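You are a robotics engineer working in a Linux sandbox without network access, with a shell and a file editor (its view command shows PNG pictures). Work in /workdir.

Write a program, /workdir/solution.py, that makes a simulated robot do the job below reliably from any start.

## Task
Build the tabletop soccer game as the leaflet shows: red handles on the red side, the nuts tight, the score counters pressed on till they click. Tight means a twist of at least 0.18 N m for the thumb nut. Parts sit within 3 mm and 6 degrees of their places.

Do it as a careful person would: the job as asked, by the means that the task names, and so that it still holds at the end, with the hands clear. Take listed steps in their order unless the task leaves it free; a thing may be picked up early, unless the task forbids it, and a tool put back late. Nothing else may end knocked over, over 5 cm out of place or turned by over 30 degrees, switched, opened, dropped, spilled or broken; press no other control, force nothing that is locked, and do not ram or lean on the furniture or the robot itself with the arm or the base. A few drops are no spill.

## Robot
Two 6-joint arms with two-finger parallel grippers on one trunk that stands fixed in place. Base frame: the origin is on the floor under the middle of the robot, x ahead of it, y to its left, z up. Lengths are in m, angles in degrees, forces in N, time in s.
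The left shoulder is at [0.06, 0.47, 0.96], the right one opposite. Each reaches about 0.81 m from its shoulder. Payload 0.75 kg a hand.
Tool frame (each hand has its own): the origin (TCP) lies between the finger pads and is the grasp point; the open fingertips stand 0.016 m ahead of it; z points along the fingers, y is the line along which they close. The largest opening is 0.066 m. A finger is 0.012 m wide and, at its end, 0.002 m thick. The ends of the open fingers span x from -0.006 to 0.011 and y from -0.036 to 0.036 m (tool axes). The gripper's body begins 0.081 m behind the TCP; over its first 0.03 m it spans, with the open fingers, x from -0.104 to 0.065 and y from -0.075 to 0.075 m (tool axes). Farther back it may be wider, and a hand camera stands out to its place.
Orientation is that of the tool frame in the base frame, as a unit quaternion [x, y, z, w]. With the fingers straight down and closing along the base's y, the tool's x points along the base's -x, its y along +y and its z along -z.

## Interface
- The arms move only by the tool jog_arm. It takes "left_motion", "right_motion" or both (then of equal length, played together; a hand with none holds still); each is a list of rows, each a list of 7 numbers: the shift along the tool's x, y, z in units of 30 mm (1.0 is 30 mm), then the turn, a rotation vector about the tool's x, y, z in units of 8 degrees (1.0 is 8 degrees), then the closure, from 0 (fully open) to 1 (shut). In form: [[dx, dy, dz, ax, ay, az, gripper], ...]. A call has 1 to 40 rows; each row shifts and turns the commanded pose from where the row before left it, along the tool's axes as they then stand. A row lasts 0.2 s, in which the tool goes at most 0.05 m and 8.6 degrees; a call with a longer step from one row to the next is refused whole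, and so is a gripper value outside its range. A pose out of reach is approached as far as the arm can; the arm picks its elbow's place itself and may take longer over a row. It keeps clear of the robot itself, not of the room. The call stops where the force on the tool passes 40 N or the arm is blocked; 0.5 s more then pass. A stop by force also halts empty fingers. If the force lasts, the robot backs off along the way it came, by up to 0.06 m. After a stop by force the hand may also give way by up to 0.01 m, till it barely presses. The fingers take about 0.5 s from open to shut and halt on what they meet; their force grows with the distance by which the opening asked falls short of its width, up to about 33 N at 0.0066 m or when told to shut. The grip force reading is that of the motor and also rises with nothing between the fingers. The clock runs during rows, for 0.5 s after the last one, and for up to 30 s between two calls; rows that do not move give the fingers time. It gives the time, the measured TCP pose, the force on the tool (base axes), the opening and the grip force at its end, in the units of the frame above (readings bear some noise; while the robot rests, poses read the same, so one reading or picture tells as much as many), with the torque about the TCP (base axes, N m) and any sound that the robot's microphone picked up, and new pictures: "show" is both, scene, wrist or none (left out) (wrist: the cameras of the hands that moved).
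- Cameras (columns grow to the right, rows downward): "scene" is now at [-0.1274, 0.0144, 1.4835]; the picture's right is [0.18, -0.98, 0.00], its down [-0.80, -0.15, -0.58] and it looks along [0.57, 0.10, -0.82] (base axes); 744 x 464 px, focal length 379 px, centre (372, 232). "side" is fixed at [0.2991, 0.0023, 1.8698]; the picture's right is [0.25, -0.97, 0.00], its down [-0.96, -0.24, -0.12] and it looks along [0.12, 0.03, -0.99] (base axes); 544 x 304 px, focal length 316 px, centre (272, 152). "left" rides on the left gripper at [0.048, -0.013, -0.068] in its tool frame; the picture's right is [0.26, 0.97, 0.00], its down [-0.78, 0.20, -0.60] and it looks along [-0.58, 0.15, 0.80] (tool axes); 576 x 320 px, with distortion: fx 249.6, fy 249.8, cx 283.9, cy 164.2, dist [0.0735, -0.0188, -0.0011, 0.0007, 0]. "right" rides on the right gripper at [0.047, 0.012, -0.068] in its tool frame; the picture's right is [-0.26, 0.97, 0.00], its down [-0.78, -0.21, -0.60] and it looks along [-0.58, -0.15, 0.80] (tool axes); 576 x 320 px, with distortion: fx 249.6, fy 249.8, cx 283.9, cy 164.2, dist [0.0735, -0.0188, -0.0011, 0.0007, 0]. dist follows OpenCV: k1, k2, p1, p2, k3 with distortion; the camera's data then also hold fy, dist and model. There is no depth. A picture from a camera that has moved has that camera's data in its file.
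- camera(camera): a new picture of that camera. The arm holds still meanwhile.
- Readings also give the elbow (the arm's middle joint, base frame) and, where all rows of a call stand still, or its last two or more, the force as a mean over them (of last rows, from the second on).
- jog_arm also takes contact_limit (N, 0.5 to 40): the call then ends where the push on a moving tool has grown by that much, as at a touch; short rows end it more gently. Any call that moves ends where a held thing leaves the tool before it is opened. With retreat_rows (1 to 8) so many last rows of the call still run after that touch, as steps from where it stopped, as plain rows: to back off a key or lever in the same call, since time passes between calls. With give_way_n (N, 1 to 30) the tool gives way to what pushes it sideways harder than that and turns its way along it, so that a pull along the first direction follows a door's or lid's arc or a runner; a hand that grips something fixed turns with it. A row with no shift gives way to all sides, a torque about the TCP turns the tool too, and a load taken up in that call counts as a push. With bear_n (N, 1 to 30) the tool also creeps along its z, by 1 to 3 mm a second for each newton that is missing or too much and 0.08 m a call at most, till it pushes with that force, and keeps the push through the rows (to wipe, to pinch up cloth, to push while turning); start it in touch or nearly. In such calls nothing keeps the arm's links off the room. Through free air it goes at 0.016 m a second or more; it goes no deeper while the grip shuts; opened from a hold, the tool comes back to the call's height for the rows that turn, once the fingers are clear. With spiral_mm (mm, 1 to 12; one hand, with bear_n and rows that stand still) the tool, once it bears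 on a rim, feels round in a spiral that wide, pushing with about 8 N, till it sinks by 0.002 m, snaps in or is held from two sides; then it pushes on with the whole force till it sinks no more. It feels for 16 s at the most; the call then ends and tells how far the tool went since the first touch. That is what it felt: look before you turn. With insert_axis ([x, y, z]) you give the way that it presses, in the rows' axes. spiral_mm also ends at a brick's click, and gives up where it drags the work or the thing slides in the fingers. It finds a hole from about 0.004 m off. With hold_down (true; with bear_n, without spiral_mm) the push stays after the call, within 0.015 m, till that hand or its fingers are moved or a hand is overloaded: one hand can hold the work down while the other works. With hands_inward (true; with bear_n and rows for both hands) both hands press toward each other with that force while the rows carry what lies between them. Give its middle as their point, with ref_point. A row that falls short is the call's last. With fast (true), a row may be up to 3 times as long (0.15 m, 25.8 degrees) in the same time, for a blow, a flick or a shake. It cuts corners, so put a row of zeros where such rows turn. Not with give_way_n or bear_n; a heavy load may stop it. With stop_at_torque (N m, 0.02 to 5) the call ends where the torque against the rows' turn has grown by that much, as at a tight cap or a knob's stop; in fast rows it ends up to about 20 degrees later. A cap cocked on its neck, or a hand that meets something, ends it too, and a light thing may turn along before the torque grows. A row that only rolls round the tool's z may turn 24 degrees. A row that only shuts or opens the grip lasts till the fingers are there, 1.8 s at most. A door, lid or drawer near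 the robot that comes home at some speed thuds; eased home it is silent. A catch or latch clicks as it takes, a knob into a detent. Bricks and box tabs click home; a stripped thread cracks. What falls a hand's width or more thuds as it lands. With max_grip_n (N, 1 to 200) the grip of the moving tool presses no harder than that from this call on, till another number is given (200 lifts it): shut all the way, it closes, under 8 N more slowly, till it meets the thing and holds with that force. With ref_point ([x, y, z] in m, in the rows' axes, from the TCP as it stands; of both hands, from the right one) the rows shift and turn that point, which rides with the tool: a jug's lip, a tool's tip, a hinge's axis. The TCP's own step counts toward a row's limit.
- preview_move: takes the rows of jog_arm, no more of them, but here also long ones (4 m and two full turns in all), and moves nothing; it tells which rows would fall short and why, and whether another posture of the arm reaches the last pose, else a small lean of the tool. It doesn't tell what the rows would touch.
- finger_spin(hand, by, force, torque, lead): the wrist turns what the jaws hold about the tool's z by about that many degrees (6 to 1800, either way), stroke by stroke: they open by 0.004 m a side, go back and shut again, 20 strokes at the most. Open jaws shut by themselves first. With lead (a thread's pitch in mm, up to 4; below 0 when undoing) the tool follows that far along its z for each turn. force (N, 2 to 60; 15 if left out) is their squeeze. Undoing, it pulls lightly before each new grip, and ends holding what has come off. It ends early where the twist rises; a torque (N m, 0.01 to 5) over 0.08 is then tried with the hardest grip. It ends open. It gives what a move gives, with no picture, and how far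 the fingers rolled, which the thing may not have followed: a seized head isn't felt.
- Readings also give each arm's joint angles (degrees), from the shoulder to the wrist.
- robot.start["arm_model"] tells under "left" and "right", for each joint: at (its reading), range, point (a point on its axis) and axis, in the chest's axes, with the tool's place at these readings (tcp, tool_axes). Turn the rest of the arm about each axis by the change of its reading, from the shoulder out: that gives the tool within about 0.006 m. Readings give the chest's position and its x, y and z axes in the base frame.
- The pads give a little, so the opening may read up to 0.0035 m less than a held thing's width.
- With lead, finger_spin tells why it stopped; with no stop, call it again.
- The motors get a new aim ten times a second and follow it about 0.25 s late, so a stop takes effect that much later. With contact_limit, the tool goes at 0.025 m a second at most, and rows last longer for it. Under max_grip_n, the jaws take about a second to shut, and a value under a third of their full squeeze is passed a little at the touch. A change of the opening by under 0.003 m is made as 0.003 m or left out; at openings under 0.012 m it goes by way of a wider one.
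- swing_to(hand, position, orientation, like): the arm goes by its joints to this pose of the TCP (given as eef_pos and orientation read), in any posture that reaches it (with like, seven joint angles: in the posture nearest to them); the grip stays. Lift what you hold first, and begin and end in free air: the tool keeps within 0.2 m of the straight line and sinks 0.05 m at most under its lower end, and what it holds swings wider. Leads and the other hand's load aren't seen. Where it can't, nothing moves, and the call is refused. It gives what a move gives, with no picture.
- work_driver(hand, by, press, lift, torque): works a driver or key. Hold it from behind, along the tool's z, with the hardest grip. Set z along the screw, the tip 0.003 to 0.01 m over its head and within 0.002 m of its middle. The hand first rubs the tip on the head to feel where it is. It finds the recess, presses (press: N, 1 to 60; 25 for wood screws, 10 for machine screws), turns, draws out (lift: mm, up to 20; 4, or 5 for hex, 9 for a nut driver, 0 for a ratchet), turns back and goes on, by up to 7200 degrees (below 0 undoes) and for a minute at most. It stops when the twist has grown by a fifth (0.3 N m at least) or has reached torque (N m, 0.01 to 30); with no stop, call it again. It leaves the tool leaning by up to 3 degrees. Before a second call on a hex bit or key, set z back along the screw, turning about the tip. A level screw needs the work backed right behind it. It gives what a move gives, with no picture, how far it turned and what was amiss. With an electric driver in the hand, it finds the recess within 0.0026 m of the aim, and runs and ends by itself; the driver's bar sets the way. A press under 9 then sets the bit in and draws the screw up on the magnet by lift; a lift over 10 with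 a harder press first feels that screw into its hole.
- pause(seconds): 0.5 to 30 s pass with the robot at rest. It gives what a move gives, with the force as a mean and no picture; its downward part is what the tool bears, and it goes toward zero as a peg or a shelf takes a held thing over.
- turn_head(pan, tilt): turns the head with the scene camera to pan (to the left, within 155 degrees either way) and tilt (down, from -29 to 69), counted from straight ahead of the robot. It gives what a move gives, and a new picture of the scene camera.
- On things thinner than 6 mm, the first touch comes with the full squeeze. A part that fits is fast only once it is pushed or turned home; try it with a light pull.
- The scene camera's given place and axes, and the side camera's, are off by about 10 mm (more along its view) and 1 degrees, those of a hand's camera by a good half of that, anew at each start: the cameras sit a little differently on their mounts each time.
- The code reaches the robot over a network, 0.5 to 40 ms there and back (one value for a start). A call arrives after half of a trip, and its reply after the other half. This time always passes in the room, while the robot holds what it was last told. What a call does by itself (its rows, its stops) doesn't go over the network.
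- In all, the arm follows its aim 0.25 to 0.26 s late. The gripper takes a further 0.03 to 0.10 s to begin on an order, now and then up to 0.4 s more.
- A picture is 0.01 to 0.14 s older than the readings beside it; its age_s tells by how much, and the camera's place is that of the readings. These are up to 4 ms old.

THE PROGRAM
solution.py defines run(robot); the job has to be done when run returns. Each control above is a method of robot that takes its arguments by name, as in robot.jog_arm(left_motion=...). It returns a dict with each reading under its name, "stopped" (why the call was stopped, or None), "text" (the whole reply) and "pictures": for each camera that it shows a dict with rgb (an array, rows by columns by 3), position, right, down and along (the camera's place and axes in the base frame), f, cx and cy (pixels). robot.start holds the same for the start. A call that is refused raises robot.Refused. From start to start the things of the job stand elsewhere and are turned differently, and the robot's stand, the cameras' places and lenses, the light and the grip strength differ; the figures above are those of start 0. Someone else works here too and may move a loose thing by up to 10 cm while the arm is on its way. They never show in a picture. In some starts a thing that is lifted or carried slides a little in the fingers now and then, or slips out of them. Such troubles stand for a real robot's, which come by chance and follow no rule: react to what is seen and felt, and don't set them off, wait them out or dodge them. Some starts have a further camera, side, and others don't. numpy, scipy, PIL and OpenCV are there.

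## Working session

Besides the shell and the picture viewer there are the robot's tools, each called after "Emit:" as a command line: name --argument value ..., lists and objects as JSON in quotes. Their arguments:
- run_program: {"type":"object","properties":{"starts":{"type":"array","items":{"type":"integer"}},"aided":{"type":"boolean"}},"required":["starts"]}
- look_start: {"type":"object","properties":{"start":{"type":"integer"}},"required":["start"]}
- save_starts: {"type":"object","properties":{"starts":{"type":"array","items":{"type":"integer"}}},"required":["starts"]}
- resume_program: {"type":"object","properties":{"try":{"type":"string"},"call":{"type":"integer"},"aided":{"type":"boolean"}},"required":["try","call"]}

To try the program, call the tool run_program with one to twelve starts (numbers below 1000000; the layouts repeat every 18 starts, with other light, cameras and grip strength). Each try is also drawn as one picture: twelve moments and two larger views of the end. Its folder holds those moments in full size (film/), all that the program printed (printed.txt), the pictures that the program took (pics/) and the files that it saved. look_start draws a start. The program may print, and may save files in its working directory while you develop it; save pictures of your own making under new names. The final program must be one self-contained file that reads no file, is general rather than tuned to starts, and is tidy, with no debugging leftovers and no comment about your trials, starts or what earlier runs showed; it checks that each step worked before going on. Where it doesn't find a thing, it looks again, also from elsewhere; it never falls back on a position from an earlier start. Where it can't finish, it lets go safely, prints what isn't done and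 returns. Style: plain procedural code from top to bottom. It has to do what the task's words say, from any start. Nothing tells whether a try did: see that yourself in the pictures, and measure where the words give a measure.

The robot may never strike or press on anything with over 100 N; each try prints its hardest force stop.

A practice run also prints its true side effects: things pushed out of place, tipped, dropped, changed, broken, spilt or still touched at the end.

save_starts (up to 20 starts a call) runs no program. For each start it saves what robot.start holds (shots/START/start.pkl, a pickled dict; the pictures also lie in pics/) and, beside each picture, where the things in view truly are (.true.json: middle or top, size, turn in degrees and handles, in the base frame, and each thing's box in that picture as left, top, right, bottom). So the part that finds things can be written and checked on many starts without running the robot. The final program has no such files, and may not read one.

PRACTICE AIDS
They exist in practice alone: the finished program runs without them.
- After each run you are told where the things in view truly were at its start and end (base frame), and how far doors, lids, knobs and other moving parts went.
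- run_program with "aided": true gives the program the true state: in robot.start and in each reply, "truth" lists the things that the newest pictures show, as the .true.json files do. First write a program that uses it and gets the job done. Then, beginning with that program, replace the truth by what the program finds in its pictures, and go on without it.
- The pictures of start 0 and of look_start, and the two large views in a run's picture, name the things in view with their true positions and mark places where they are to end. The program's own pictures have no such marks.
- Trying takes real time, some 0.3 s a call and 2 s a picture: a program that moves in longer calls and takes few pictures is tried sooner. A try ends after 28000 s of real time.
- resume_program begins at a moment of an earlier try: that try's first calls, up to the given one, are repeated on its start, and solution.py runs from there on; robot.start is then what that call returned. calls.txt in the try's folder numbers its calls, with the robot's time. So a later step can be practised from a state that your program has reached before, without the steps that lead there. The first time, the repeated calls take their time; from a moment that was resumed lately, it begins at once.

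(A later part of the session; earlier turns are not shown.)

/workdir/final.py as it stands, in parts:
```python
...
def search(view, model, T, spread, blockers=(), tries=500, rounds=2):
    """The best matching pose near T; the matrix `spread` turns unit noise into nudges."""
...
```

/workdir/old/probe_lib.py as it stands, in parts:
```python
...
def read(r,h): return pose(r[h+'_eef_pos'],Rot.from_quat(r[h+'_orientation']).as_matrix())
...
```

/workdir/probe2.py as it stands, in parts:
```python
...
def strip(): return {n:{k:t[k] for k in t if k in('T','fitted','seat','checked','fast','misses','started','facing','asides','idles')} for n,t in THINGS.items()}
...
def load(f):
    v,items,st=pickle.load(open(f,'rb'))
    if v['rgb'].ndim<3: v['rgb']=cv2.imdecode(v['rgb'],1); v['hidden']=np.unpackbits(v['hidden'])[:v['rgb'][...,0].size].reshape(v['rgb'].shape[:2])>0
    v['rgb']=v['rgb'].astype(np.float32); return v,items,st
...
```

```bash
cd /workdir && cat > st_rise.py <<'E'
import glob,re,sys,numpy as np
rows=[]
for f in sorted(sum((glob.glob('runs/%s_*/log.txt'%r) for r in sys.argv[1:]),[])):
    L=open(f).read().split('\n'); prev=''; plan=''
    for l in L:
        if ' stroke ' in l and '[' in l:
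            try: v=np.array(l[l.rindex('[')+1:l.rindex(']')].split(),float)
            except Exception: continue
            rows.append((f[5:17],'first' if ' try ' in prev else 'later',v,l,plan))
        if ' try ' in l or re.search(r' nut (left|right)',l): prev=l
        if 'plan nut' in l: plan=l
for kind in ('first','later'):
    z=np.array([r[2][2] for r in rows if r[1]==kind]); print(kind,len(z),np.percentile(z,[0,5,25,50,75,95,100]).round(1))
for r in rows:
    if r[1]=='first' or r[2][2]>5: print(r[0],r[1],r[3].strip()[:170], '|', r[4].strip()[:45] if r[1]=='first' else '')
E
python st_rise.py 047; cat runs/048_start152/pics/1965_right.json; cat mk.sh; cat m_0.py; cat probe2.py | head -120
```

```text
first 49 [-1.7 -0.1  0.4  0.7  0.8  1.2  1.6]
later 491 [-4.3 -0.2  0.1  0.3  0.7  1.1  6.4]
047_start123 first stroke 40 borne -0.03 -3 -5 -6 3 2 -1 8 5 2 3 3 3 | 0.0252 [ 0.1 -0.1  1.  -0.1  0.2  0.5] | plan nut 2 right 0.0 0.0 0 0 w27 (295.1 -104.
047_start123 first stroke 61 borne 0.00 -4 0 1 1 1 2 3 0 3 1 -2 0 0 -5 -2 -6 -6 | 0.0258 [-0.3 -0.6  0.  -0.1 -0.   0.2] | plan nut 3 right 0.2 0.0 3 5 w27 (457.5 -107.
047_start123 first stroke 11 borne -0.03 -3 -5 -3 -8 -4 | 0.0252 [-1.2 -1.1 -0.2 -0.2  0.3  0.4] | plan nut 4 right 2.7 0.2 19 20 w27 (296.9 144
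047_start123 first stroke 20 borne 0.00 0 2 -1 -2 -6 -2 -5 | 0.0255 [-0.2 -0.2  0.6  0.  -0.3  0.1] | plan nut 1 left 0.0 0.0 3 0 w27 (457.1 143.2 
047_start126 first stroke 40 borne -0.00 0 -1 -5 -4 -2 -4 0 -3 4 2 -1 5 | 0.0259 [-0.1 -0.2  0.3 -0.  -0.2  0.5] | plan nut 1 right 0.0 0.0 2 0 w27 (344.2 -63.4
047_start126 first stroke 26 borne -0.00 -3 0 -8 1 -2 -3 -3 -6 -5 | 0.0259 [-0.2 -0.2  0.8  0.3 -0.1  0.1] | plan nut 2 right 0.5 0.0 10 10 w27 (505.0 -65
047_start126 first stroke 18 borne 0.00 0 -1 -1 5 -2 -2 3 | 0.0253 [ 0.7 -0.1  0.7 -0.   0.1  0.4] | plan nut 3 left 1.1 0.1 10 10 w27 (505.3 177.
047_start126 first stroke 38 borne -0.04 -7 -4 -4 -5 -3 -4 -6 1 0 -4 2 0 | 0.0253 [ 0.3 -0.1  0.7  0.   0.1  0.3] | plan nut 4 left 0.2 0.0 4 5 w27 (341.2 184.5 
047_start127 first stroke 41 borne -0.02 -5 -2 -4 -1 0 -7 4 | 0.0251 [ 0.2 -0.2  0.7  0.4 -0.3  0.6] | plan nut 2 right 0.0 0.0 2 0 w27 (302.4 -113.
047_start127 first stroke 62 borne 0.01 1 2 -1 -3 -4 -2 1 -2 3 1 -2 4 -1 -2 1 -1 2 2 | 0.0251 [ 0.1 -1.   0.5 -0.2  0.1  0.3] | plan nut 1 right 0.0 0.0 1 0 w27 (463.9 -114.
047_start127 first stroke 17 borne -0.03 -6 -7 -3 -8 -7 -5 | 0.0253 [-0.4  0.1  1.   0.1  0.3  0.1] | plan nut 4 right 2.3 0.0 19 20 w27 (303.2 133
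047_start127 first stroke 19 borne 0.01 -2 5 1 1 1 -2 0 | 0.0251 [ 0.1 -0.4  0.7  0.1  0.   0.4] | plan nut 3 left 0.2 0.0 4 5 w27 (467.3 131.7 
047_start129 first stroke 60 borne 0.01 1 2 1 -1 1 -2 0 -2 3 -2 -1 4 0 1 1 0 -2 | 0.0255 [ 0.1 -0.8  0.6 -0.1  0.1  0.4] | plan nut 1 right 0.0 0.0 2 0 w27 (460.9 -99.2
047_start129 first stroke 38 borne 0.00 -7 -4 2 -9 1 5 | 0.0253 [ 0.3 -0.4  0.7 -0.  -0.1  0.7] | plan nut 3 right 0.2 0.1 8 5 w27 (300.5 -77.4
047_start129 first stroke 17 borne 0.04 2 6 4 1 -3 -4 | 0.0258 [ 0.8 -0.3  0.9  0.1  0.   0.5] | plan nut 2 left 0.0 0.0 2 0 w27 (498.4 143.9 
047_start129 first stroke 36 borne 0.00 -5 -3 3 -6 -3 -5 -3 4 3 3 1 | 0.0256 [ 0.6 -0.6  0.7 -0.2 -0.   0.4] | plan nut 4 left 0.0 0.0 2 0 w27 (335.2 167.6 
047_start130 first stroke 40 borne 0.00 0 2 -4 -3 6 0 0 0 3 2 3 2 | 0.0255 [-0.1  0.4  0.4  0.3  0.   0.3] | plan nut 3 right 0.0 0.0 1 0 w27 (301.8 -104.
047_start130 first stroke 61 borne -0.01 -2 -4 -1 -2 0 4 3 0 6 2 4 2 4 3 1 0 -2 | 0.0255 [ 0.1 -0.5  0.1 -0.1  0.   0.4] | plan nut 1 right 0.0 0.0 0 0 w27 (465.1 -108.
047_start130 first stroke 17 borne -0.01 -1 -5 -5 -6 -3 -3 | 0.0258 [-1.6  0.3  1.6  0.1  0.2  0.2] | plan nut 4 right 3.3 0.0 23 25 w27 (308.5 147
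047_start130 first stroke 19 borne 0.02 2 -4 3 -10 -4 3 | 0.0251 [ 0.1  0.4  1.3 -0.2 -0.   0.4] | plan nut 2 left 0.7 0.0 5 10 w27 (469.6 139.4
047_start131 first stroke 39 borne 0.00 2 -1 -3 -5 -1 -2 -3 0 2 -2 0 0 | 0.0254 [-0.3 -1.  -1.7 -0.4 -0.   0.2] | plan nut 1 right 0.0 0.0 2 0 w27 (285.9 27.8 
047_start131 first stroke 17 borne -0.03 -3 -3 -4 3 -7 -8 | 0.0254 [-0.3 -0.7  0.3 -0.1  0.1  0.2] | plan nut 2 right 1.4 0.1 15 15 w27 (445.1 26.
047_start131 later stroke 77 borne -0.00 -3 0 -2 1 3 2 2 1 4 -2 0 -1 3 1 3 5 1 0 1 0 2 | 0.0254 [ 0.2 -0.8  6.4 -0.4 -0.3  0.2] | 
047_start131 first stroke 37 borne 0.03 4 -5 3 -5 -4 -2 -4 -3 -2 -2 -2 | 0.0254 [ 0.1 -0.2  0.7  0.1 -0.   0.3] | plan nut 4 left 0.0 0.0 1 0 w27 (289.6 270.2 
047_start131 first stroke 17 borne 0.00 -2 0 -3 2 -2 -3 | 0.0254 [ 0.1 -0.1  1.2  0.3  0.2  0.1] | plan nut 3 left 0.0 0.0 0 0 w27 (452.2 265.7 
047_start134 first stroke 39 borne 0.00 -1 2 -1 -2 0 -1 -3 -3 -1 3 5 2 | 0.0255 [-0.2  0.2  0.8 -0.2 -0.2  0.2] | plan nut 4 right 0.0 0.0 2 0 w27 (291.8 -83.6
047_start134 first stroke 59 borne -0.03 -4 -4 -3 -3 -2 -1 -6 -2 -3 1 -4 -1 -4 -6 -2 -3 -2 | 0.0252 [0.7 0.4 1.1 0.2 0.  0.1] | plan nut 1 right 0.1 0.0 15 0 w27 (455.2 -82.
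047_start134 first stroke 59 borne 0.00 -2 2 -2 0 -1 -1 -5 -6 -4 -2 -1 -3 -2 -5 -2 1 4 | 0.0255 [-0.2 -0.3  1.   0.2  0.   0.4] | plan nut 1 right 0.0 0.0 3 0 w27 (455.4 -81.7
047_start134 first stroke 19 borne -0.02 -2 -7 -4 2 -5 -1 3 | 0.0257 [ 0.3  0.8  0.4 -0.2 -0.1  0.5] | plan nut 3 left 0.2 0.0 5 5 w27 (454.4 166.4 
047_start134 first stroke 39 borne -0.01 -4 -1 -9 -11 -9 -7 -4 -4 4 0 2 3 | 0.0252 [-0.2  0.1  0.5 -0.2  0.3  0. ] | plan nut 2 left 0.5 0.1 10 10 w27 (290.6 167.
047_start135 first stroke 39 borne 0.01 -2 1 1 1 -1 -5 -4 4 -1 2 0 2 | 0.0253 [-0.4 -0.5  0.4 -0.1  0.2  0.5] | plan nut 1 right 0.3 0.0 1 5 w27 (327.3 14.4 
047_start135 first stroke 17 borne 0.00 -4 0 -8 -5 0 -8 | 0.0251 [-0.3 -0.7  0.8  0.3  0.1  0.2] | plan nut 2 right 2.2 0.1 19 20 w27 (488.2 14.
047_start135 first stroke 35 borne 0.00 1 0 -5 0 -9 -1 0 4 2 2 0 | 0.0252 [-0.3  0.7  0.2 -0.1  0.1  0.5] | plan nut 3 left 0.4 0.0 4 5 w27 (329.1 267.7 
047_start135 first stroke 17 borne 0.00 1 -1 0 3 -5 -3 | 0.0259 [ 0.2  0.8  0.7  0.  -0.2  0.2] | plan nut 4 left 0.5 0.0 8 10 w27 (493.9 262.6
047_start137 first stroke 39 borne 0.02 2 3 2 3 -2 6 -5 -1 -4 -5 -3 3 | 0.0254 [-1.  -0.4  0.8 -0.2 -0.1  0. ] | plan nut 3 right 0.0 0.0 5 0 w27 (279.4 -86.9
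047_start137 first stroke 60 borne -0.00 -5 0 -1 -2 0 -6 -6 -2 -2 0 -3 -2 -3 -3 3 -3 0 | 0.0254 [-0.1 -0.6  0.1 -0.1  0.2  0.6] | plan nut 4 right 0.1 0.0 3 5 w27 (443.1 -91.1
047_start137 first stroke 39 borne -0.03 -3 -3 -8 -4 -5 3 2 3 2 0 5 6 | 0.0257 [-1.5  1.6  0.2 -0.1  0.2  0.1] | plan nut 2 left 0.2 0.0 3 5 w27 (283.6 160.7 
047_start137 first stroke 19 borne -0.02 -2 -5 -5 0 -1 -6 -6 | 0.0257 [0.1 0.6 0.7 0.1 0.1 0.6] | plan nut 1 left 0.0 0.0 2 0 w27 (445.3 156.9 
047_start139 first stroke 41 borne 0.00 -3 3 -4 1 1 1 3 -2 3 1 1 5 | 0.025 [ 0.2 -0.1  0.4  0.2 -0.1  0.7] | plan nut 1 right 0.0 0.0 1 0 w27 (333.8 -55.3
047_start139 first stroke 32 borne 0.00 -2 -3 1 -2 -2 1 4 -6 1 -9 | 0.0253 [ 0.4 -0.   0.7  0.2 -0.1  0.2] | plan nut 2 right 1.3 0.2 14 15 w27 (495.7 -58
047_start139 first stroke 36 borne 0.00 -3 -1 1 -4 0 1 1 0 7 4 5 | 0.025 [-1.   0.7  0.8  0.1 -0.   0.3] | plan nut 3 left 1.0 0.1 8 10 w27 (338.9 195.2
047_start139 first stroke 17 borne -0.02 -4 -7 -2 0 -4 1 | 0.0253 [ 0.4  0.4  0.9  0.1 -0.1  0.6] | plan nut 4 left 0.4 0.1 7 5 w27 (499.4 186.5 
047_start141 first stroke 41 borne 0.00 -3 -3 4 0 -6 0 1 1 1 0 3 -2 | 0.026 [ 0.2  0.3  0.5 -0.   0.   0.7] | plan nut 2 right 0.0 0.0 3 0 w27 (299.4 -95.6
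047_start141 first stroke 61 borne 0.00 -2 0 -3 1 2 3 0 1 0 1 2 4 2 -1 1 -4 -2 | 0.0258 [ 0.2 -0.4  0.6 -0.4  0.4  0.6] | plan nut 4 right 0.1 0.0 2 0 w27 (462.2 -99.3
047_start141 first stroke 14 borne -0.05 -5 -6 -9 -9 0 4 | 0.0253 [ 0.  -0.1 -0.3  0.1 -0.   0.1] | plan nut 1 right 3.4 0.0 23 25 w27 (301.3 153
047_start141 first stroke 19 borne 0.01 1 2 -3 -1 1 1 -3 | 0.0253 [-0.1 -0.3  1.  -0.2 -0.   0.6] | plan nut 3 left 0.2 0.0 7 5 w27 (467.6 148.1 
047_start143 first stroke 40 borne -0.05 -6 -7 -5 -8 0 -6 -2 1 -2 1 -5 -2 | 0.0252 [-0.4 -0.3  0.3 -0.3  0.1  0.6] | plan nut 3 right 1.3 0.1 13 15 w27 (342.0 -54
047_start143 first stroke 32 borne -0.03 -7 -3 -5 -2 -2 -3 -5 -5 -5 1 | 0.0257 [-1.2 -1.2  0.8 -0.1  0.4 -0. ] | plan nut 4 right 3.0 0.4 19 20 w27 (501.6 -54
047_start143 first stroke 36 borne -0.05 -9 -7 -5 -3 1 -2 0 7 1 0 3 | 0.0251 [ 0.2  0.3  0.5  0.1 -0.   0.7] | plan nut 1 left 0.4 0.0 6 5 w27 (343.2 196.8 
047_start143 first stroke 17 borne 0.04 6 1 4 0 -2 1 | 0.0255 [ 0.2 -0.1  0.9 -0.4 -0.4  0.4] | plan nut 2 left 0.2 0.0 5 5 w27 (504.2 182.9 
{"position": [0.2797, 0.0586, 0.897], "right": [-0.9845, 0.1487, 0.0936], "down": [0.1649, 0.5983, 0.7841], "along": [0.0606, 0.7874, -0.6135], "f": 249.6, "cx": 283.9, "cy": 164.2, "fy": 249.8, "dist": [0.0735, -0.0188, -0.0011, 0.0007, 0], "model": "radial", "age_s": 0.04}cat src/*.py probe2.py ${1:-main.py} > solution.py



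# ======== development harness
import pickle,os,time,glob,traceback
np.set_printoptions(precision=2,suppress=True,linewidth=200)
CAP=[5600]
class Spy:
    def __init__(s,robot):
        import sys; sys.stdout=open('log.txt','a',buffering=1); s.r=robot; s.start=robot.start; s.Refused=robot.Refused; s.n=0; s.truth={}
    def __getattr__(s,name):
        def f(**k):
            r=getattr(s.r,name)(**k); s.n+=1
            e=extra(r)
            if r.get('clock',0)>CAP[0]: raise TimeoutError('dev cap')
            for t in r.get('truth',[]):
                c=np.array(t.get('centre',t.get('top',[0,0,0]))); L=s.truth.setdefault(t['name'],[])
                held=any(a['holds'] and length(c-np.array(r[h+'_eef_pos']))<0.16 and t['name'].split()[-1][:3] in a['holds']['name'] for h,a in ARMS.items())
                if L and not held and min(length(c-p) for p in L)>0.004: print('   TRUE',s.n,t['name'],c,t.get('yaw'),t.get('tilt'),'moved %.0f'%(1000*min(length(c-p) for p in L)))
                if not held and (not L or min(length(c-p) for p in L)>0.004): L.append(c)
            if name not in('jog_arm','camera','swing_to','turn_head') or r.get('stopped') or any(w in ' '.join(e).lower() for w in ('sound','heard','click','thud','spiral','left the','short')) or 'bear_n' in k:
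                print('   [%d %s]'%(s.n,name),[l[:110] for l in e if not l.startswith('stops so far')])
            return r
        return f
def extra(r): return [l for l in r['text'].split('\n') if l and not l.startswith(('left','right','chest','head','clock','It is shown'))]
def strip(): return {n:{k:t[k] for k in t if k in('T','fitted','seat','checked','fast','misses','started','facing','asides','idles')} for n,t in THINGS.items()}
def checkpoint(tag):
    n=STATE['robot'].n
    pickle.dump(({h:dict(a,holds=a['holds'] and a['holds']['name']) for h,a in ARMS.items()},{k:v for k,v in STATE.items() if k not in('robot','reply')},strip(),n),open('ck_%s.pkl'%tag,'wb')); open('ck.txt','a').write('%s %s\n'%(tag,mark(STATE['reply'])))
    print('== checkpoint',tag,'call',n,'clock',STATE['reply'].get('clock'),'cpu %.0f'%time.process_time())
def restore(robot,path):
    a,s,t,n=pickle.load(open(path,'rb')); list_things(); STATE.clear(); STATE.update(heard='',letdowns=[],tolerable=99); STATE.update(s,robot=robot,reply=robot.start); robot.n=n
    for k in t: THINGS[k].update(t[k])
    for h in a: ARMS[h]=dict(a[h],holds=a[h]['holds'] and THINGS[a[h]['holds']])
KEEP=[0]
def keep(view,tag,items=()):
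    KEEP[0]+=1; print(' v%d'%KEEP[0],end='' if tag.startswith('hand') else '\n')
    pickle.dump((dict(view,layers={},hidden=np.packbits(view['hidden']),rgb=cv2.imencode('.jpg',view['rgb'].astype(np.uint8),[1,97])[1]),[(t['name'],T) for t,T in items],strip()),open('view_%03d_%s.pkl'%(KEEP[0],tag.replace(' ','_')),'wb'))
def show(T): return '(%.1f %.1f %.1f yaw %.1f tilt %.1f)'%(*T[:3,3]*1000,yaw_of(T),np.degrees(np.arccos(np.clip(T[2,2],-1,1))))
def tiltof(T): return round(np.degrees(np.arccos(min(1,-T[2,2]))))
def load(f):
    v,items,st=pickle.load(open(f,'rb'))
    if v['rgb'].ndim<3: v['rgb']=cv2.imdecode(v['rgb'],1); v['hidden']=np.unpackbits(v['hidden'])[:v['rgb'][...,0].size].reshape(v['rgb'].shape[:2])>0
    v['rgb']=v['rgb'].astype(np.float32); return v,items,st
def mark(r): return ('%.3f %.3f '%(r['left_eef_pos'][0],r['right_eef_pos'][1]))+'%.3f'%r['left_eef_pos'][2]
```

```bash
cd /workdir && python - <<'E'
import cv2,numpy as np,glob,os,json
fs=sorted(glob.glob('runs/048_start161/pics/*.png'),key=lambda f:int(os.path.basename(f).split('_')[0]))
fs=[f for f in fs if 1130<=int(os.path.basename(f).split('_')[0])<=1690]
for f in fs: print(os.path.basename(f)[:-4],json.load(open(f[:-3]+'json'))['position'],end='; ')
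fs=fs[::max(1,len(fs)//20)][:24]
ims=[]
for f in fs:
    im=cv2.imread(f); im=cv2.resize(im,(400,222)); im=(255*(im/255.)**.75).astype(np.uint8)
    cv2.putText(im,os.path.basename(f),(5,18),0,.6,(0,255,0),2); ims.append(im)
while len(ims)%4: ims.append(0*ims[0])
cv2.imwrite('v/v.png',np.vstack([np.hstack(ims[i:i+4]) for i in range(0,len(ims),4)]))
E
for s in 123 141 127; do cat runs/047_start$s/ck.txt | tr '\n' ';'; grep "== checkpoint" runs/047_start$s/log.txt | cut -c15-50 | tr '\n' ';'; echo; done; ls m_*.py; cat m_r*.py | head -30
```

```text
1144_right [0.5122, -0.1218, 0.9108]; 1167_right [0.5153, -0.1221, 0.9065]; 1191_right [0.5154, -0.1217, 0.9068]; 1211_right [0.5156, -0.1214, 0.9051]; 1231_right [0.5136, -0.1231, 0.9051]; 1254_right [0.5138, -0.1222, 0.9078]; 1278_right [0.515, -0.1212, 0.9126]; 1299_right [0.5165, -0.1222, 0.9093]; 1322_right [0.5168, -0.122, 0.9075]; 1335_right [0.5162, -0.1224, 0.907]; 1360_right [0.5147, -0.1241, 0.9058]; 1381_right [0.5156, -0.1238, 0.9007]; 1405_right [0.5182, -0.1229, 0.9031]; 1424_right [0.5201, -0.1219, 0.9074]; 1449_right [0.5189, -0.1221, 0.9069]; 1468_right [0.5192, -0.1222, 0.9051]; 1482_right [0.4488, -0.1142, 0.9809]; 1487_right [0.4937, -0.0398, 0.9365]; 1512_right [0.4688, -0.1257, 0.9181]; 1514_right [0.4649, -0.1278, 0.9176]; 1521_right [0.4632, -0.1293, 0.9194]; 1542_right [0.4251, -0.0355, 1.0035]; 1548_left [0.3276, 0.0458, 1.0698]; 1555_right [0.5249, -0.0782, 0.945]; 1570_right [0.5263, -0.0812, 0.9245]; 1581_right [0.5243, -0.0772, 0.9286]; 1598_right [0.4999, -0.1326, 0.9875]; 1602_right [0.5246, -0.0793, 0.9391]; 1616_right [0.5236, -0.0833, 0.923]; 1632_right [0.4983, -0.1342, 0.9845]; 1636_right [0.5239, -0.0822, 0.9467]; 1649_right [0.5253, -0.081, 0.9281]; 1667_right [0.4996, -0.1343, 0.9894];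 1671_right [0.5246, -0.0811, 0.9398]; 1687_right [0.522, -0.0848, 0.9155]; cal 0.300 -0.500 1.052;stock 0.299 -0.300 1.050;box 0.277 -0.496 1.007;blue_goal 0.298 -0.154 1.051;red_goal 0.299 -0.079 1.052;red_keeper_rod 0.307 -0.495 0.924;blue_keeper_rod 0.299 -0.116 1.051;blue_striker_rod 0.395 -0.496 0.942;red_striker_rod 0.298 -0.051 1.051;rail_2 0.298 -0.053 1.052;rail_1 0.298 0.017 1.052;nut_2 0.324 -0.495 0.940;nut_3 0.298 -0.133 1.052;nut_4 0.279 -0.495 0.916;nut_1 0.439 -0.496 0.914;blue_counter 0.298 -0.169 1.053;red_counter 0.331 -0.497 0.917;red_keeper_rod 0.384 -0.497 0.932;blue_keeper_rod 0.298 -0.122 1.051;red_striker_rod 0.298 0.005 1.051;blue_striker_rod 0.298 0.009 1.051;cal call 57 clock 144.3 cpu 35;stock call 97 clock 270.6 cpu 73;box call 264 clock 542.7 cpu 108;blue_goal call 319 clock 627.4 cpu 1;red_goal call 415 clock 789.4 cpu 14;red_keeper_rod call 498 clock 950.9 ;blue_keeper_rod call 542 clock 1039.;blue_striker_rod call 587 clock 1130;red_striker_rod call 635 clock 1227.;rail_2 call 682 clock 1316.0 cpu 244;rail_1 call 759 clock 1461.2 cpu 264;nut_2 call 1085 clock 1856.5 cpu 288;nut_3 call 1397 clock 2234.3 cpu 310;nut_4 call 1709 clock 2594.4 cpu 332;nut_1 call 2056 clock 3018.3 cpu 354;blue_counter call 2164 clock 3181.1 ;red_counter call 2311 clock 3418.8 c;red_keeper_rod call 2315 clock 3428.;blue_keeper_rod call 2321 clock 3448;red_striker_rod call 2325 clock 3459;blue_striker_rod call 2329 clock 346;
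cal 0.301 -0.501 1.052;stock 0.297 -0.284 1.051;box 0.293 -0.495 1.021;blue_goal 0.298 -0.139 1.050;red_goal 0.398 -0.495 0.914;red_keeper_rod 0.308 -0.495 0.953;blue_keeper_rod 0.299 -0.077 1.052;blue_striker_rod 0.435 -0.496 0.945;red_striker_rod 0.298 -0.010 1.051;rail_1 0.297 0.028 1.052;rail_2 0.297 -0.037 1.052;nut_2 0.261 -0.497 1.020;nut_4 0.297 -0.115 1.051;nut_1 0.298 0.005 1.051;nut_3 0.439 -0.497 0.929;blue_counter 0.297 -0.160 1.052;red_counter 0.282 -0.497 0.985;red_keeper_rod 0.393 -0.497 0.951;blue_keeper_rod 0.300 -0.098 1.049;red_striker_rod 0.300 -0.016 1.049;blue_striker_rod 0.352 -0.496 0.990;cal call 57 clock 143.1 cpu 37;stock call 97 clock 271.0 cpu 72;box call 232 clock 481.1 cpu 96;blue_goal call 285 clock 570.0 cpu 1;red_goal call 380 clock 721.5 cpu 13;red_keeper_rod call 419 clock 795.9 ;blue_keeper_rod call 471 clock 902.7;blue_striker_rod call 518 clock 993.;red_striker_rod call 561 clock 1078.;rail_1 call 638 clock 1225.6 cpu 227;rail_2 call 716 clock 1366.1 cpu 245;nut_2 call 1035 clock 1742.3 cpu 264;nut_4 call 1356 clock 2126.2 cpu 285;nut_1 call 1717 clock 2574.0 cpu 312;nut_3 call 2108 clock 3045.4 cpu 342;blue_counter call 2217 clock 3213.7 ;red_counter call 2412 clock 3512.2 c;red_keeper_rod call 2416 clock 3521.;blue_keeper_rod call 2422 clock 3540;red_striker_rod call 2426 clock 3550;blue_striker_rod call 2432 clock 357;
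cal 0.300 -0.500 1.053;stock 0.290 -0.284 1.052;box 0.290 -0.107 1.050;blue_goal 0.290 -0.090 1.052;red_goal 0.289 -0.053 1.051;red_keeper_rod 0.316 -0.494 0.932;blue_keeper_rod 0.290 -0.103 1.051;red_striker_rod 0.322 -0.493 0.912;blue_striker_rod 0.357 -0.493 0.927;rail_1 0.289 -0.052 1.053;rail_2 0.291 -0.023 1.051;nut_2 0.290 -0.042 1.052;nut_1 0.290 -0.137 1.051;nut_4 0.282 -0.493 0.908;nut_3 0.440 -0.494 0.905;red_counter 0.337 -0.493 0.908;blue_counter 0.290 -0.174 1.053;red_keeper_rod 0.392 -0.494 0.927;blue_keeper_rod 0.291 -0.106 1.049;red_striker_rod 0.291 -0.001 1.049;blue_striker_rod 0.291 0.006 1.049;cal call 58 clock 154.7 cpu 38;stock call 98 clock 280.3 cpu 74;box call 209 clock 476.6 cpu 102;blue_goal call 265 clock 566.1 cpu 1;red_goal call 360 clock 729.9 cpu 13;red_keeper_rod call 423 clock 838.6 ;blue_keeper_rod call 471 clock 936.1;red_striker_rod call 515 clock 1020.;blue_striker_rod call 560 clock 1111;rail_1 call 606 clock 1196.8 cpu 227;rail_2 call 663 clock 1304.3 cpu 242;nut_2 call 974 clock 1654.7 cpu 263;nut_1 call 1304 clock 2051.4 cpu 288;nut_4 call 1637 clock 2440.9 cpu 310;nut_3 call 2007 clock 2908.0 cpu 337;red_counter call 2246 clock 3308.7 c;blue_counter call 2407 clock 3558.7 ;red_keeper_rod call 2413 clock 3576.;blue_keeper_rod call 2419 clock 3596;red_striker_rod call 2423 clock 3606;blue_striker_rod call 2427 clock 361;
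m_0.py
m_box.py
m_x.py
```

View /workdir/v/v.png

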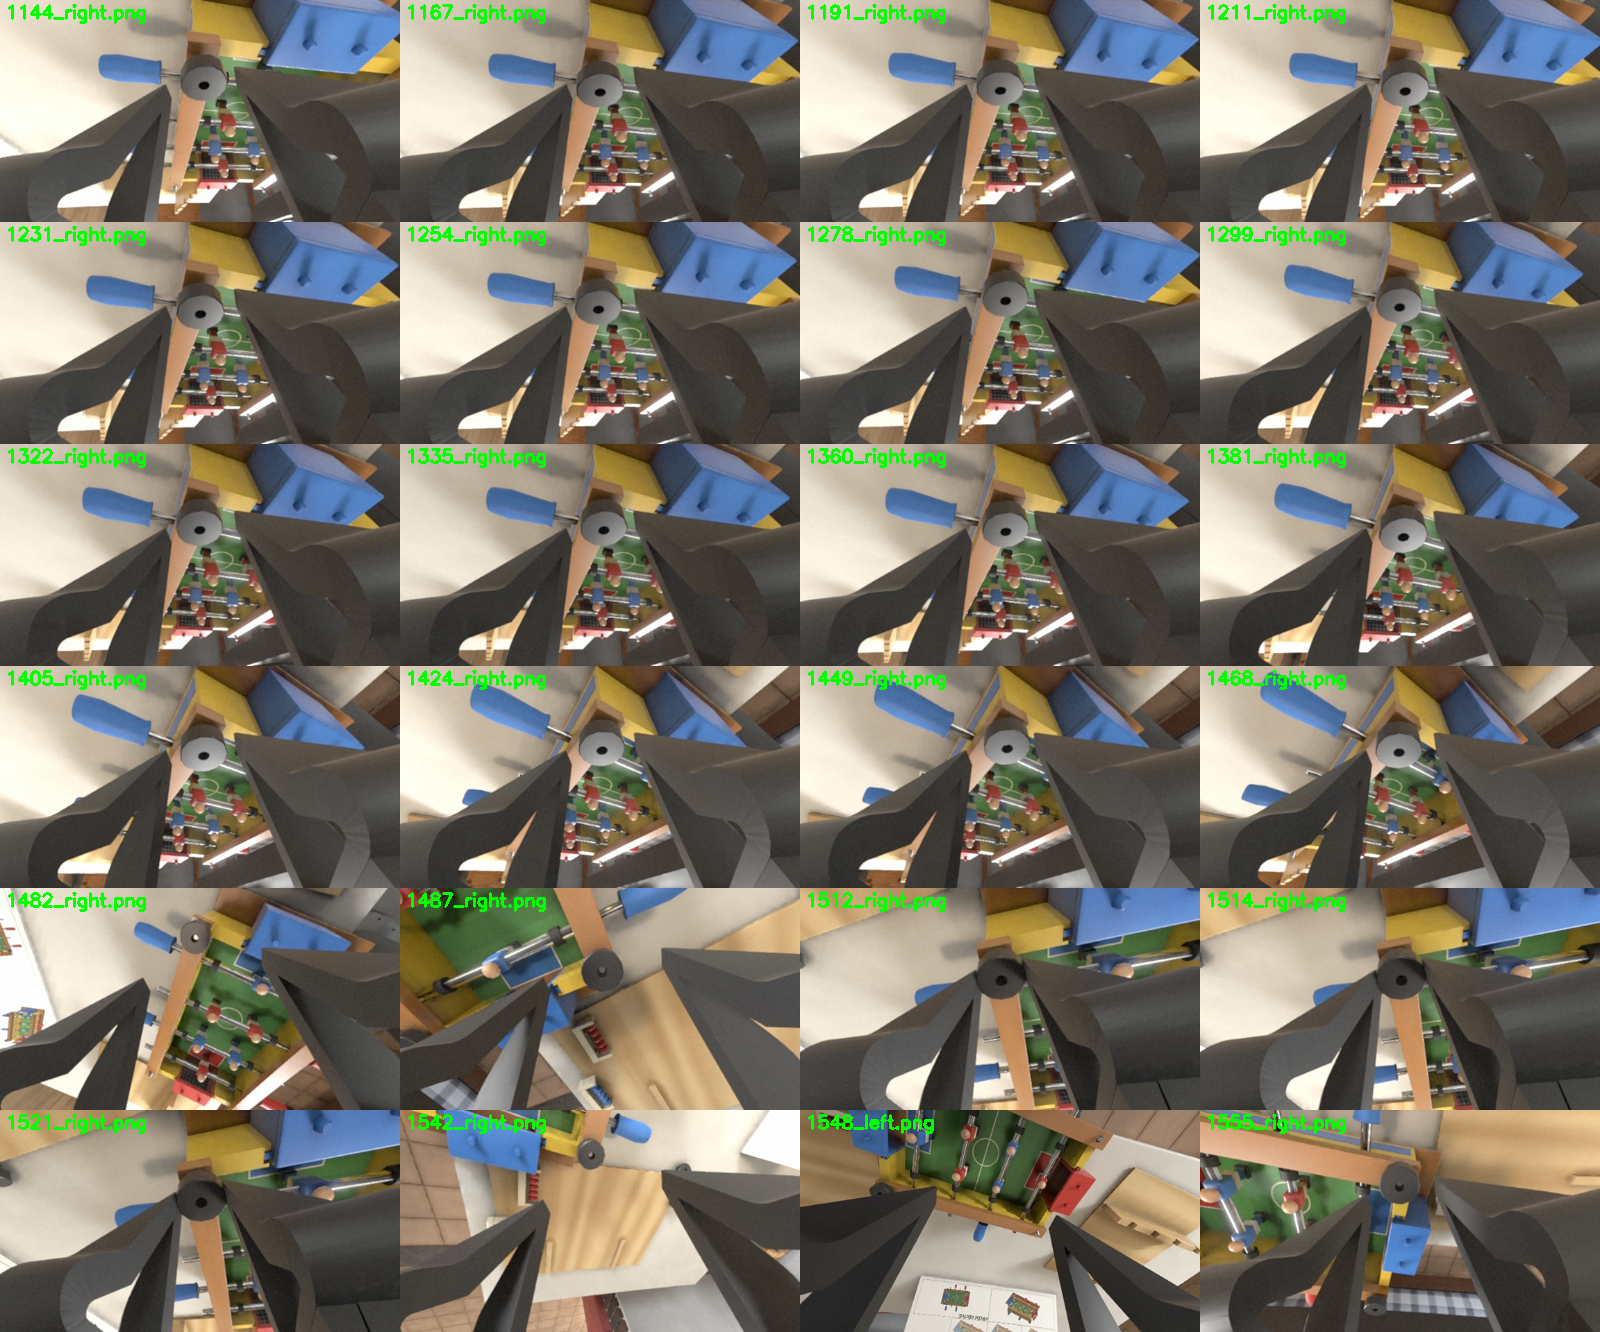

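```bash
cd /workdir; grep -n "^def wake" -A22 src/*.py; grep -n "^def view_of" -A16 src/*.py; grep -n "^def list_things" -A30 src/d_parts.py; ls runs/048_start152/pics | grep png | sort -n | head -20 | tr '\n' ' '; cat m_x.py; cat mkfinal.py
```

```text
src/b_arms.py:243:def wake(robot):
src/b_arms.py-244-    STATE.clear()
src/b_arms.py-245-    STATE.update(robot=robot, reply=robot.start, heard="", front=0.4, letdowns=[])
src/b_arms.py-246-    for hand in HANDS:
src/b_arms.py-247-        lens = view_of(robot.start["pictures"][hand])
src/b_arms.py-248-        mount = inverse(read_pose(hand)) @ lens["T"]
src/b_arms.py-249-        ARMS[hand] = {"offsets": np.zeros(6), "trim": np.zeros((2, 6)), "given mount": mount, "mount": mount,
src/b_arms.py-250-                      "lens": dict(K=lens["K"], hidden=lens["hidden"]), "closure": 0.0, "holds": None}
src/b_arms.py-251-        lose_aim(hand)
src/b_arms.py-252-        regain_aim(hand)
src/c_vision.py:5:def view_of(picture):
src/c_vision.py-6-    """A picture without distortion, with its camera's matrix K and given pose T."""
src/c_vision.py-7-    K = np.array([[picture["f"], 0, picture["cx"]], [0, picture.get("fy", picture["f"]), picture["cy"]], [0, 0, 1.0]])
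src/c_vision.py-8-    rgb = picture["rgb"].astype(np.float32)
src/c_vision.py-9-    hidden = np.zeros(rgb.shape[:2], bool)
src/c_vision.py-10-    if "dist" in picture:
src/c_vision.py-11-        u, v = cv2.initUndistortRectifyMap(K, np.array(picture["dist"]), None, K, rgb.shape[1::-1], cv2.CV_32F)
src/c_vision.py-12-        rgb = cv2.remap(rgb, u, v, cv2.INTER_CUBIC, borderMode=cv2.BORDER_REPLICATE).clip(0, 255)
src/c_vision.py-13-        hidden = (u < 2) | (v < 2) | (u > rgb.shape[1] - 3) | (v > rgb.shape[0] - 3)
src/c_vision.py-14-    hidden[:2] = hidden[-2:] = hidden[:, :2] = hidden[:, -2:] = True
src/c_vision.py-15-    left, _, right = np.linalg.svd(np.c_[picture["right"], picture["down"], picture["along"]])
src/c_vision.py-16-    return dict(K=K, rgb=rgb, hidden=hidden, T=pose(picture["position"], left @ right), white=np.ones(3), layers={})
src/c_vision.py-17-
src/c_vision.py-18-
src/c_vision.py-19-def project(view, points):
src/c_vision.py-20-    """Pixels of points in the camera's frame."""
src/c_vision.py-21-    K = view["K"]
107:def list_things():
108-    THINGS.clear()
109-    level = np.eye(4)
110-    add_thing("box", "box", box_solid(), "green", (0, 0, 10), 12, [level])
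111-    add_thing("board", "tray", board_solid(), "tan", (0, 0, 8), 14, [level])
112-    add_thing("rack", "tray", rack_solid(), "tan", (0, -110, 8), 14, [level])
113-    for colour in ("red", "blue"):
114-        model = goal_solid(colour)
115-        add_thing(colour + " goal", "goal", model, colour, (19, 0, 61), 6,
116-                  resting(model, [level, turn("y", 90), turn("y", -90), turn("x", 86), turn("x", -86)]))
117-    for role, players in (("striker", (-30, 30)), ("keeper", (0,))):
118-        for colour in ("red", "blue"):
119-            model = rod_solid(colour, players)
120-            add_thing("%s %s rod" % (colour, role), "rod", model, colour, (0, -130, 0), 6,
121-                      [shift(z=50 * MM)] + resting(model, [turn("x", 14), turn("y", 90), turn("y", -90)]))
122-    for number in (1, 2):
123-        model = rail_solid()
124-        add_thing("rail %d" % number, "rail", model, "brown", (0, 0, 6), 6, resting(model, [level, turn("x", 90)]))
125-    for colour in ("red", "blue"):
126-        model = counter_solid(colour)
127-        add_thing(colour + " counter", "counter", model, colour, (0, 0, 20), 4, resting(model, [level, turn("y", 90), turn("y", 180)]))
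128-    for number in (1, 2, 3, 4):
129-        model = nut_solid()
130-        add_thing("nut %d" % number, "nut", model, "black", (0, 0, 9), 4, resting(model, [turn("y", a) for a in (0, 22, 42, 90, 180)]))
131-
132-
133-def middle_of(thing, T=None):
134-    return apply(thing["T"] if T is None else T, thing["middle"])
135-
136-
137-def levelled(T):
000_left.png 000_right.png 000_scene.png 000_side.png 008_scene.png 009_scene.png 013_left.png 017_left.png 021_left.png 025_left.png 029_left.png 033_left.png 037_left.png 046_right.png 050_right.png 053_right.png 058_right.png 062_right.png 065_right.png 069_right.png CAP[0]=520
import glob,ast,sys,builtins
head='''"""Builds the tabletop soccer game in the leaflet's order: goals, keeper rods, striker rods, rails, thumb nuts, score counters.

The hands first calibrate their readings on pictures of the box. Every part is found by fitting a model of it to the pictures,
regrasped as often as it takes, measured together with its seat, felt into that seat, and looked at again before the next one.
"""
'''
text=''.join(open(f).read() for f in sorted(glob.glob('/workdir/src/*.py')))
text=head+''.join(l for l in text.splitlines(True) if not l.rstrip().endswith('# DEV'))
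open(sys.argv[1] if len(sys.argv)>1 else '/workdir/final.py','w').write(text)
tree=ast.parse(text)
top=set(dir(builtins))
for n in tree.body:
    if isinstance(n,ast.FunctionDef): top.add(n.name)
    elif isinstance(n,(ast.Import,ast.ImportFrom)): top|={a.asname or a.name for a in n.names}
    else: top|={x.id for x in ast.walk(n) if isinstance(x,ast.Name) and isinstance(x.ctx,ast.Store)}
used={x.id for x in ast.walk(tree) if isinstance(x,ast.Name) and isinstance(x.ctx,ast.Load)}
print('unused globals',top-used-set(dir(builtins)))
for f in tree.body:
    if isinstance(f,ast.FunctionDef):
        st={x.id for x in ast.walk(f) if isinstance(x,ast.Name) and isinstance(x.ctx,ast.Store)}|{a.arg for a in ast.walk(f) if isinstance(a,ast.arg)}|{x.name for x in ast.walk(f) if isinstance(x,(ast.FunctionDef,ast.ExceptHandler)) and x is not f and x.name}
        ld={x.id for x in ast.walk(f) if isinstance(x,ast.Name) and isinstance(x.ctx,ast.Load)}
        if st-ld-{'_'}: print(f.name,'unused',st-ld-{'_'})
        if ld-st-top: print(f.name,'UNDEFINED',ld-st-top)
print(len(text.splitlines()),'lines; longest',max(map(len,text.splitlines())))
```

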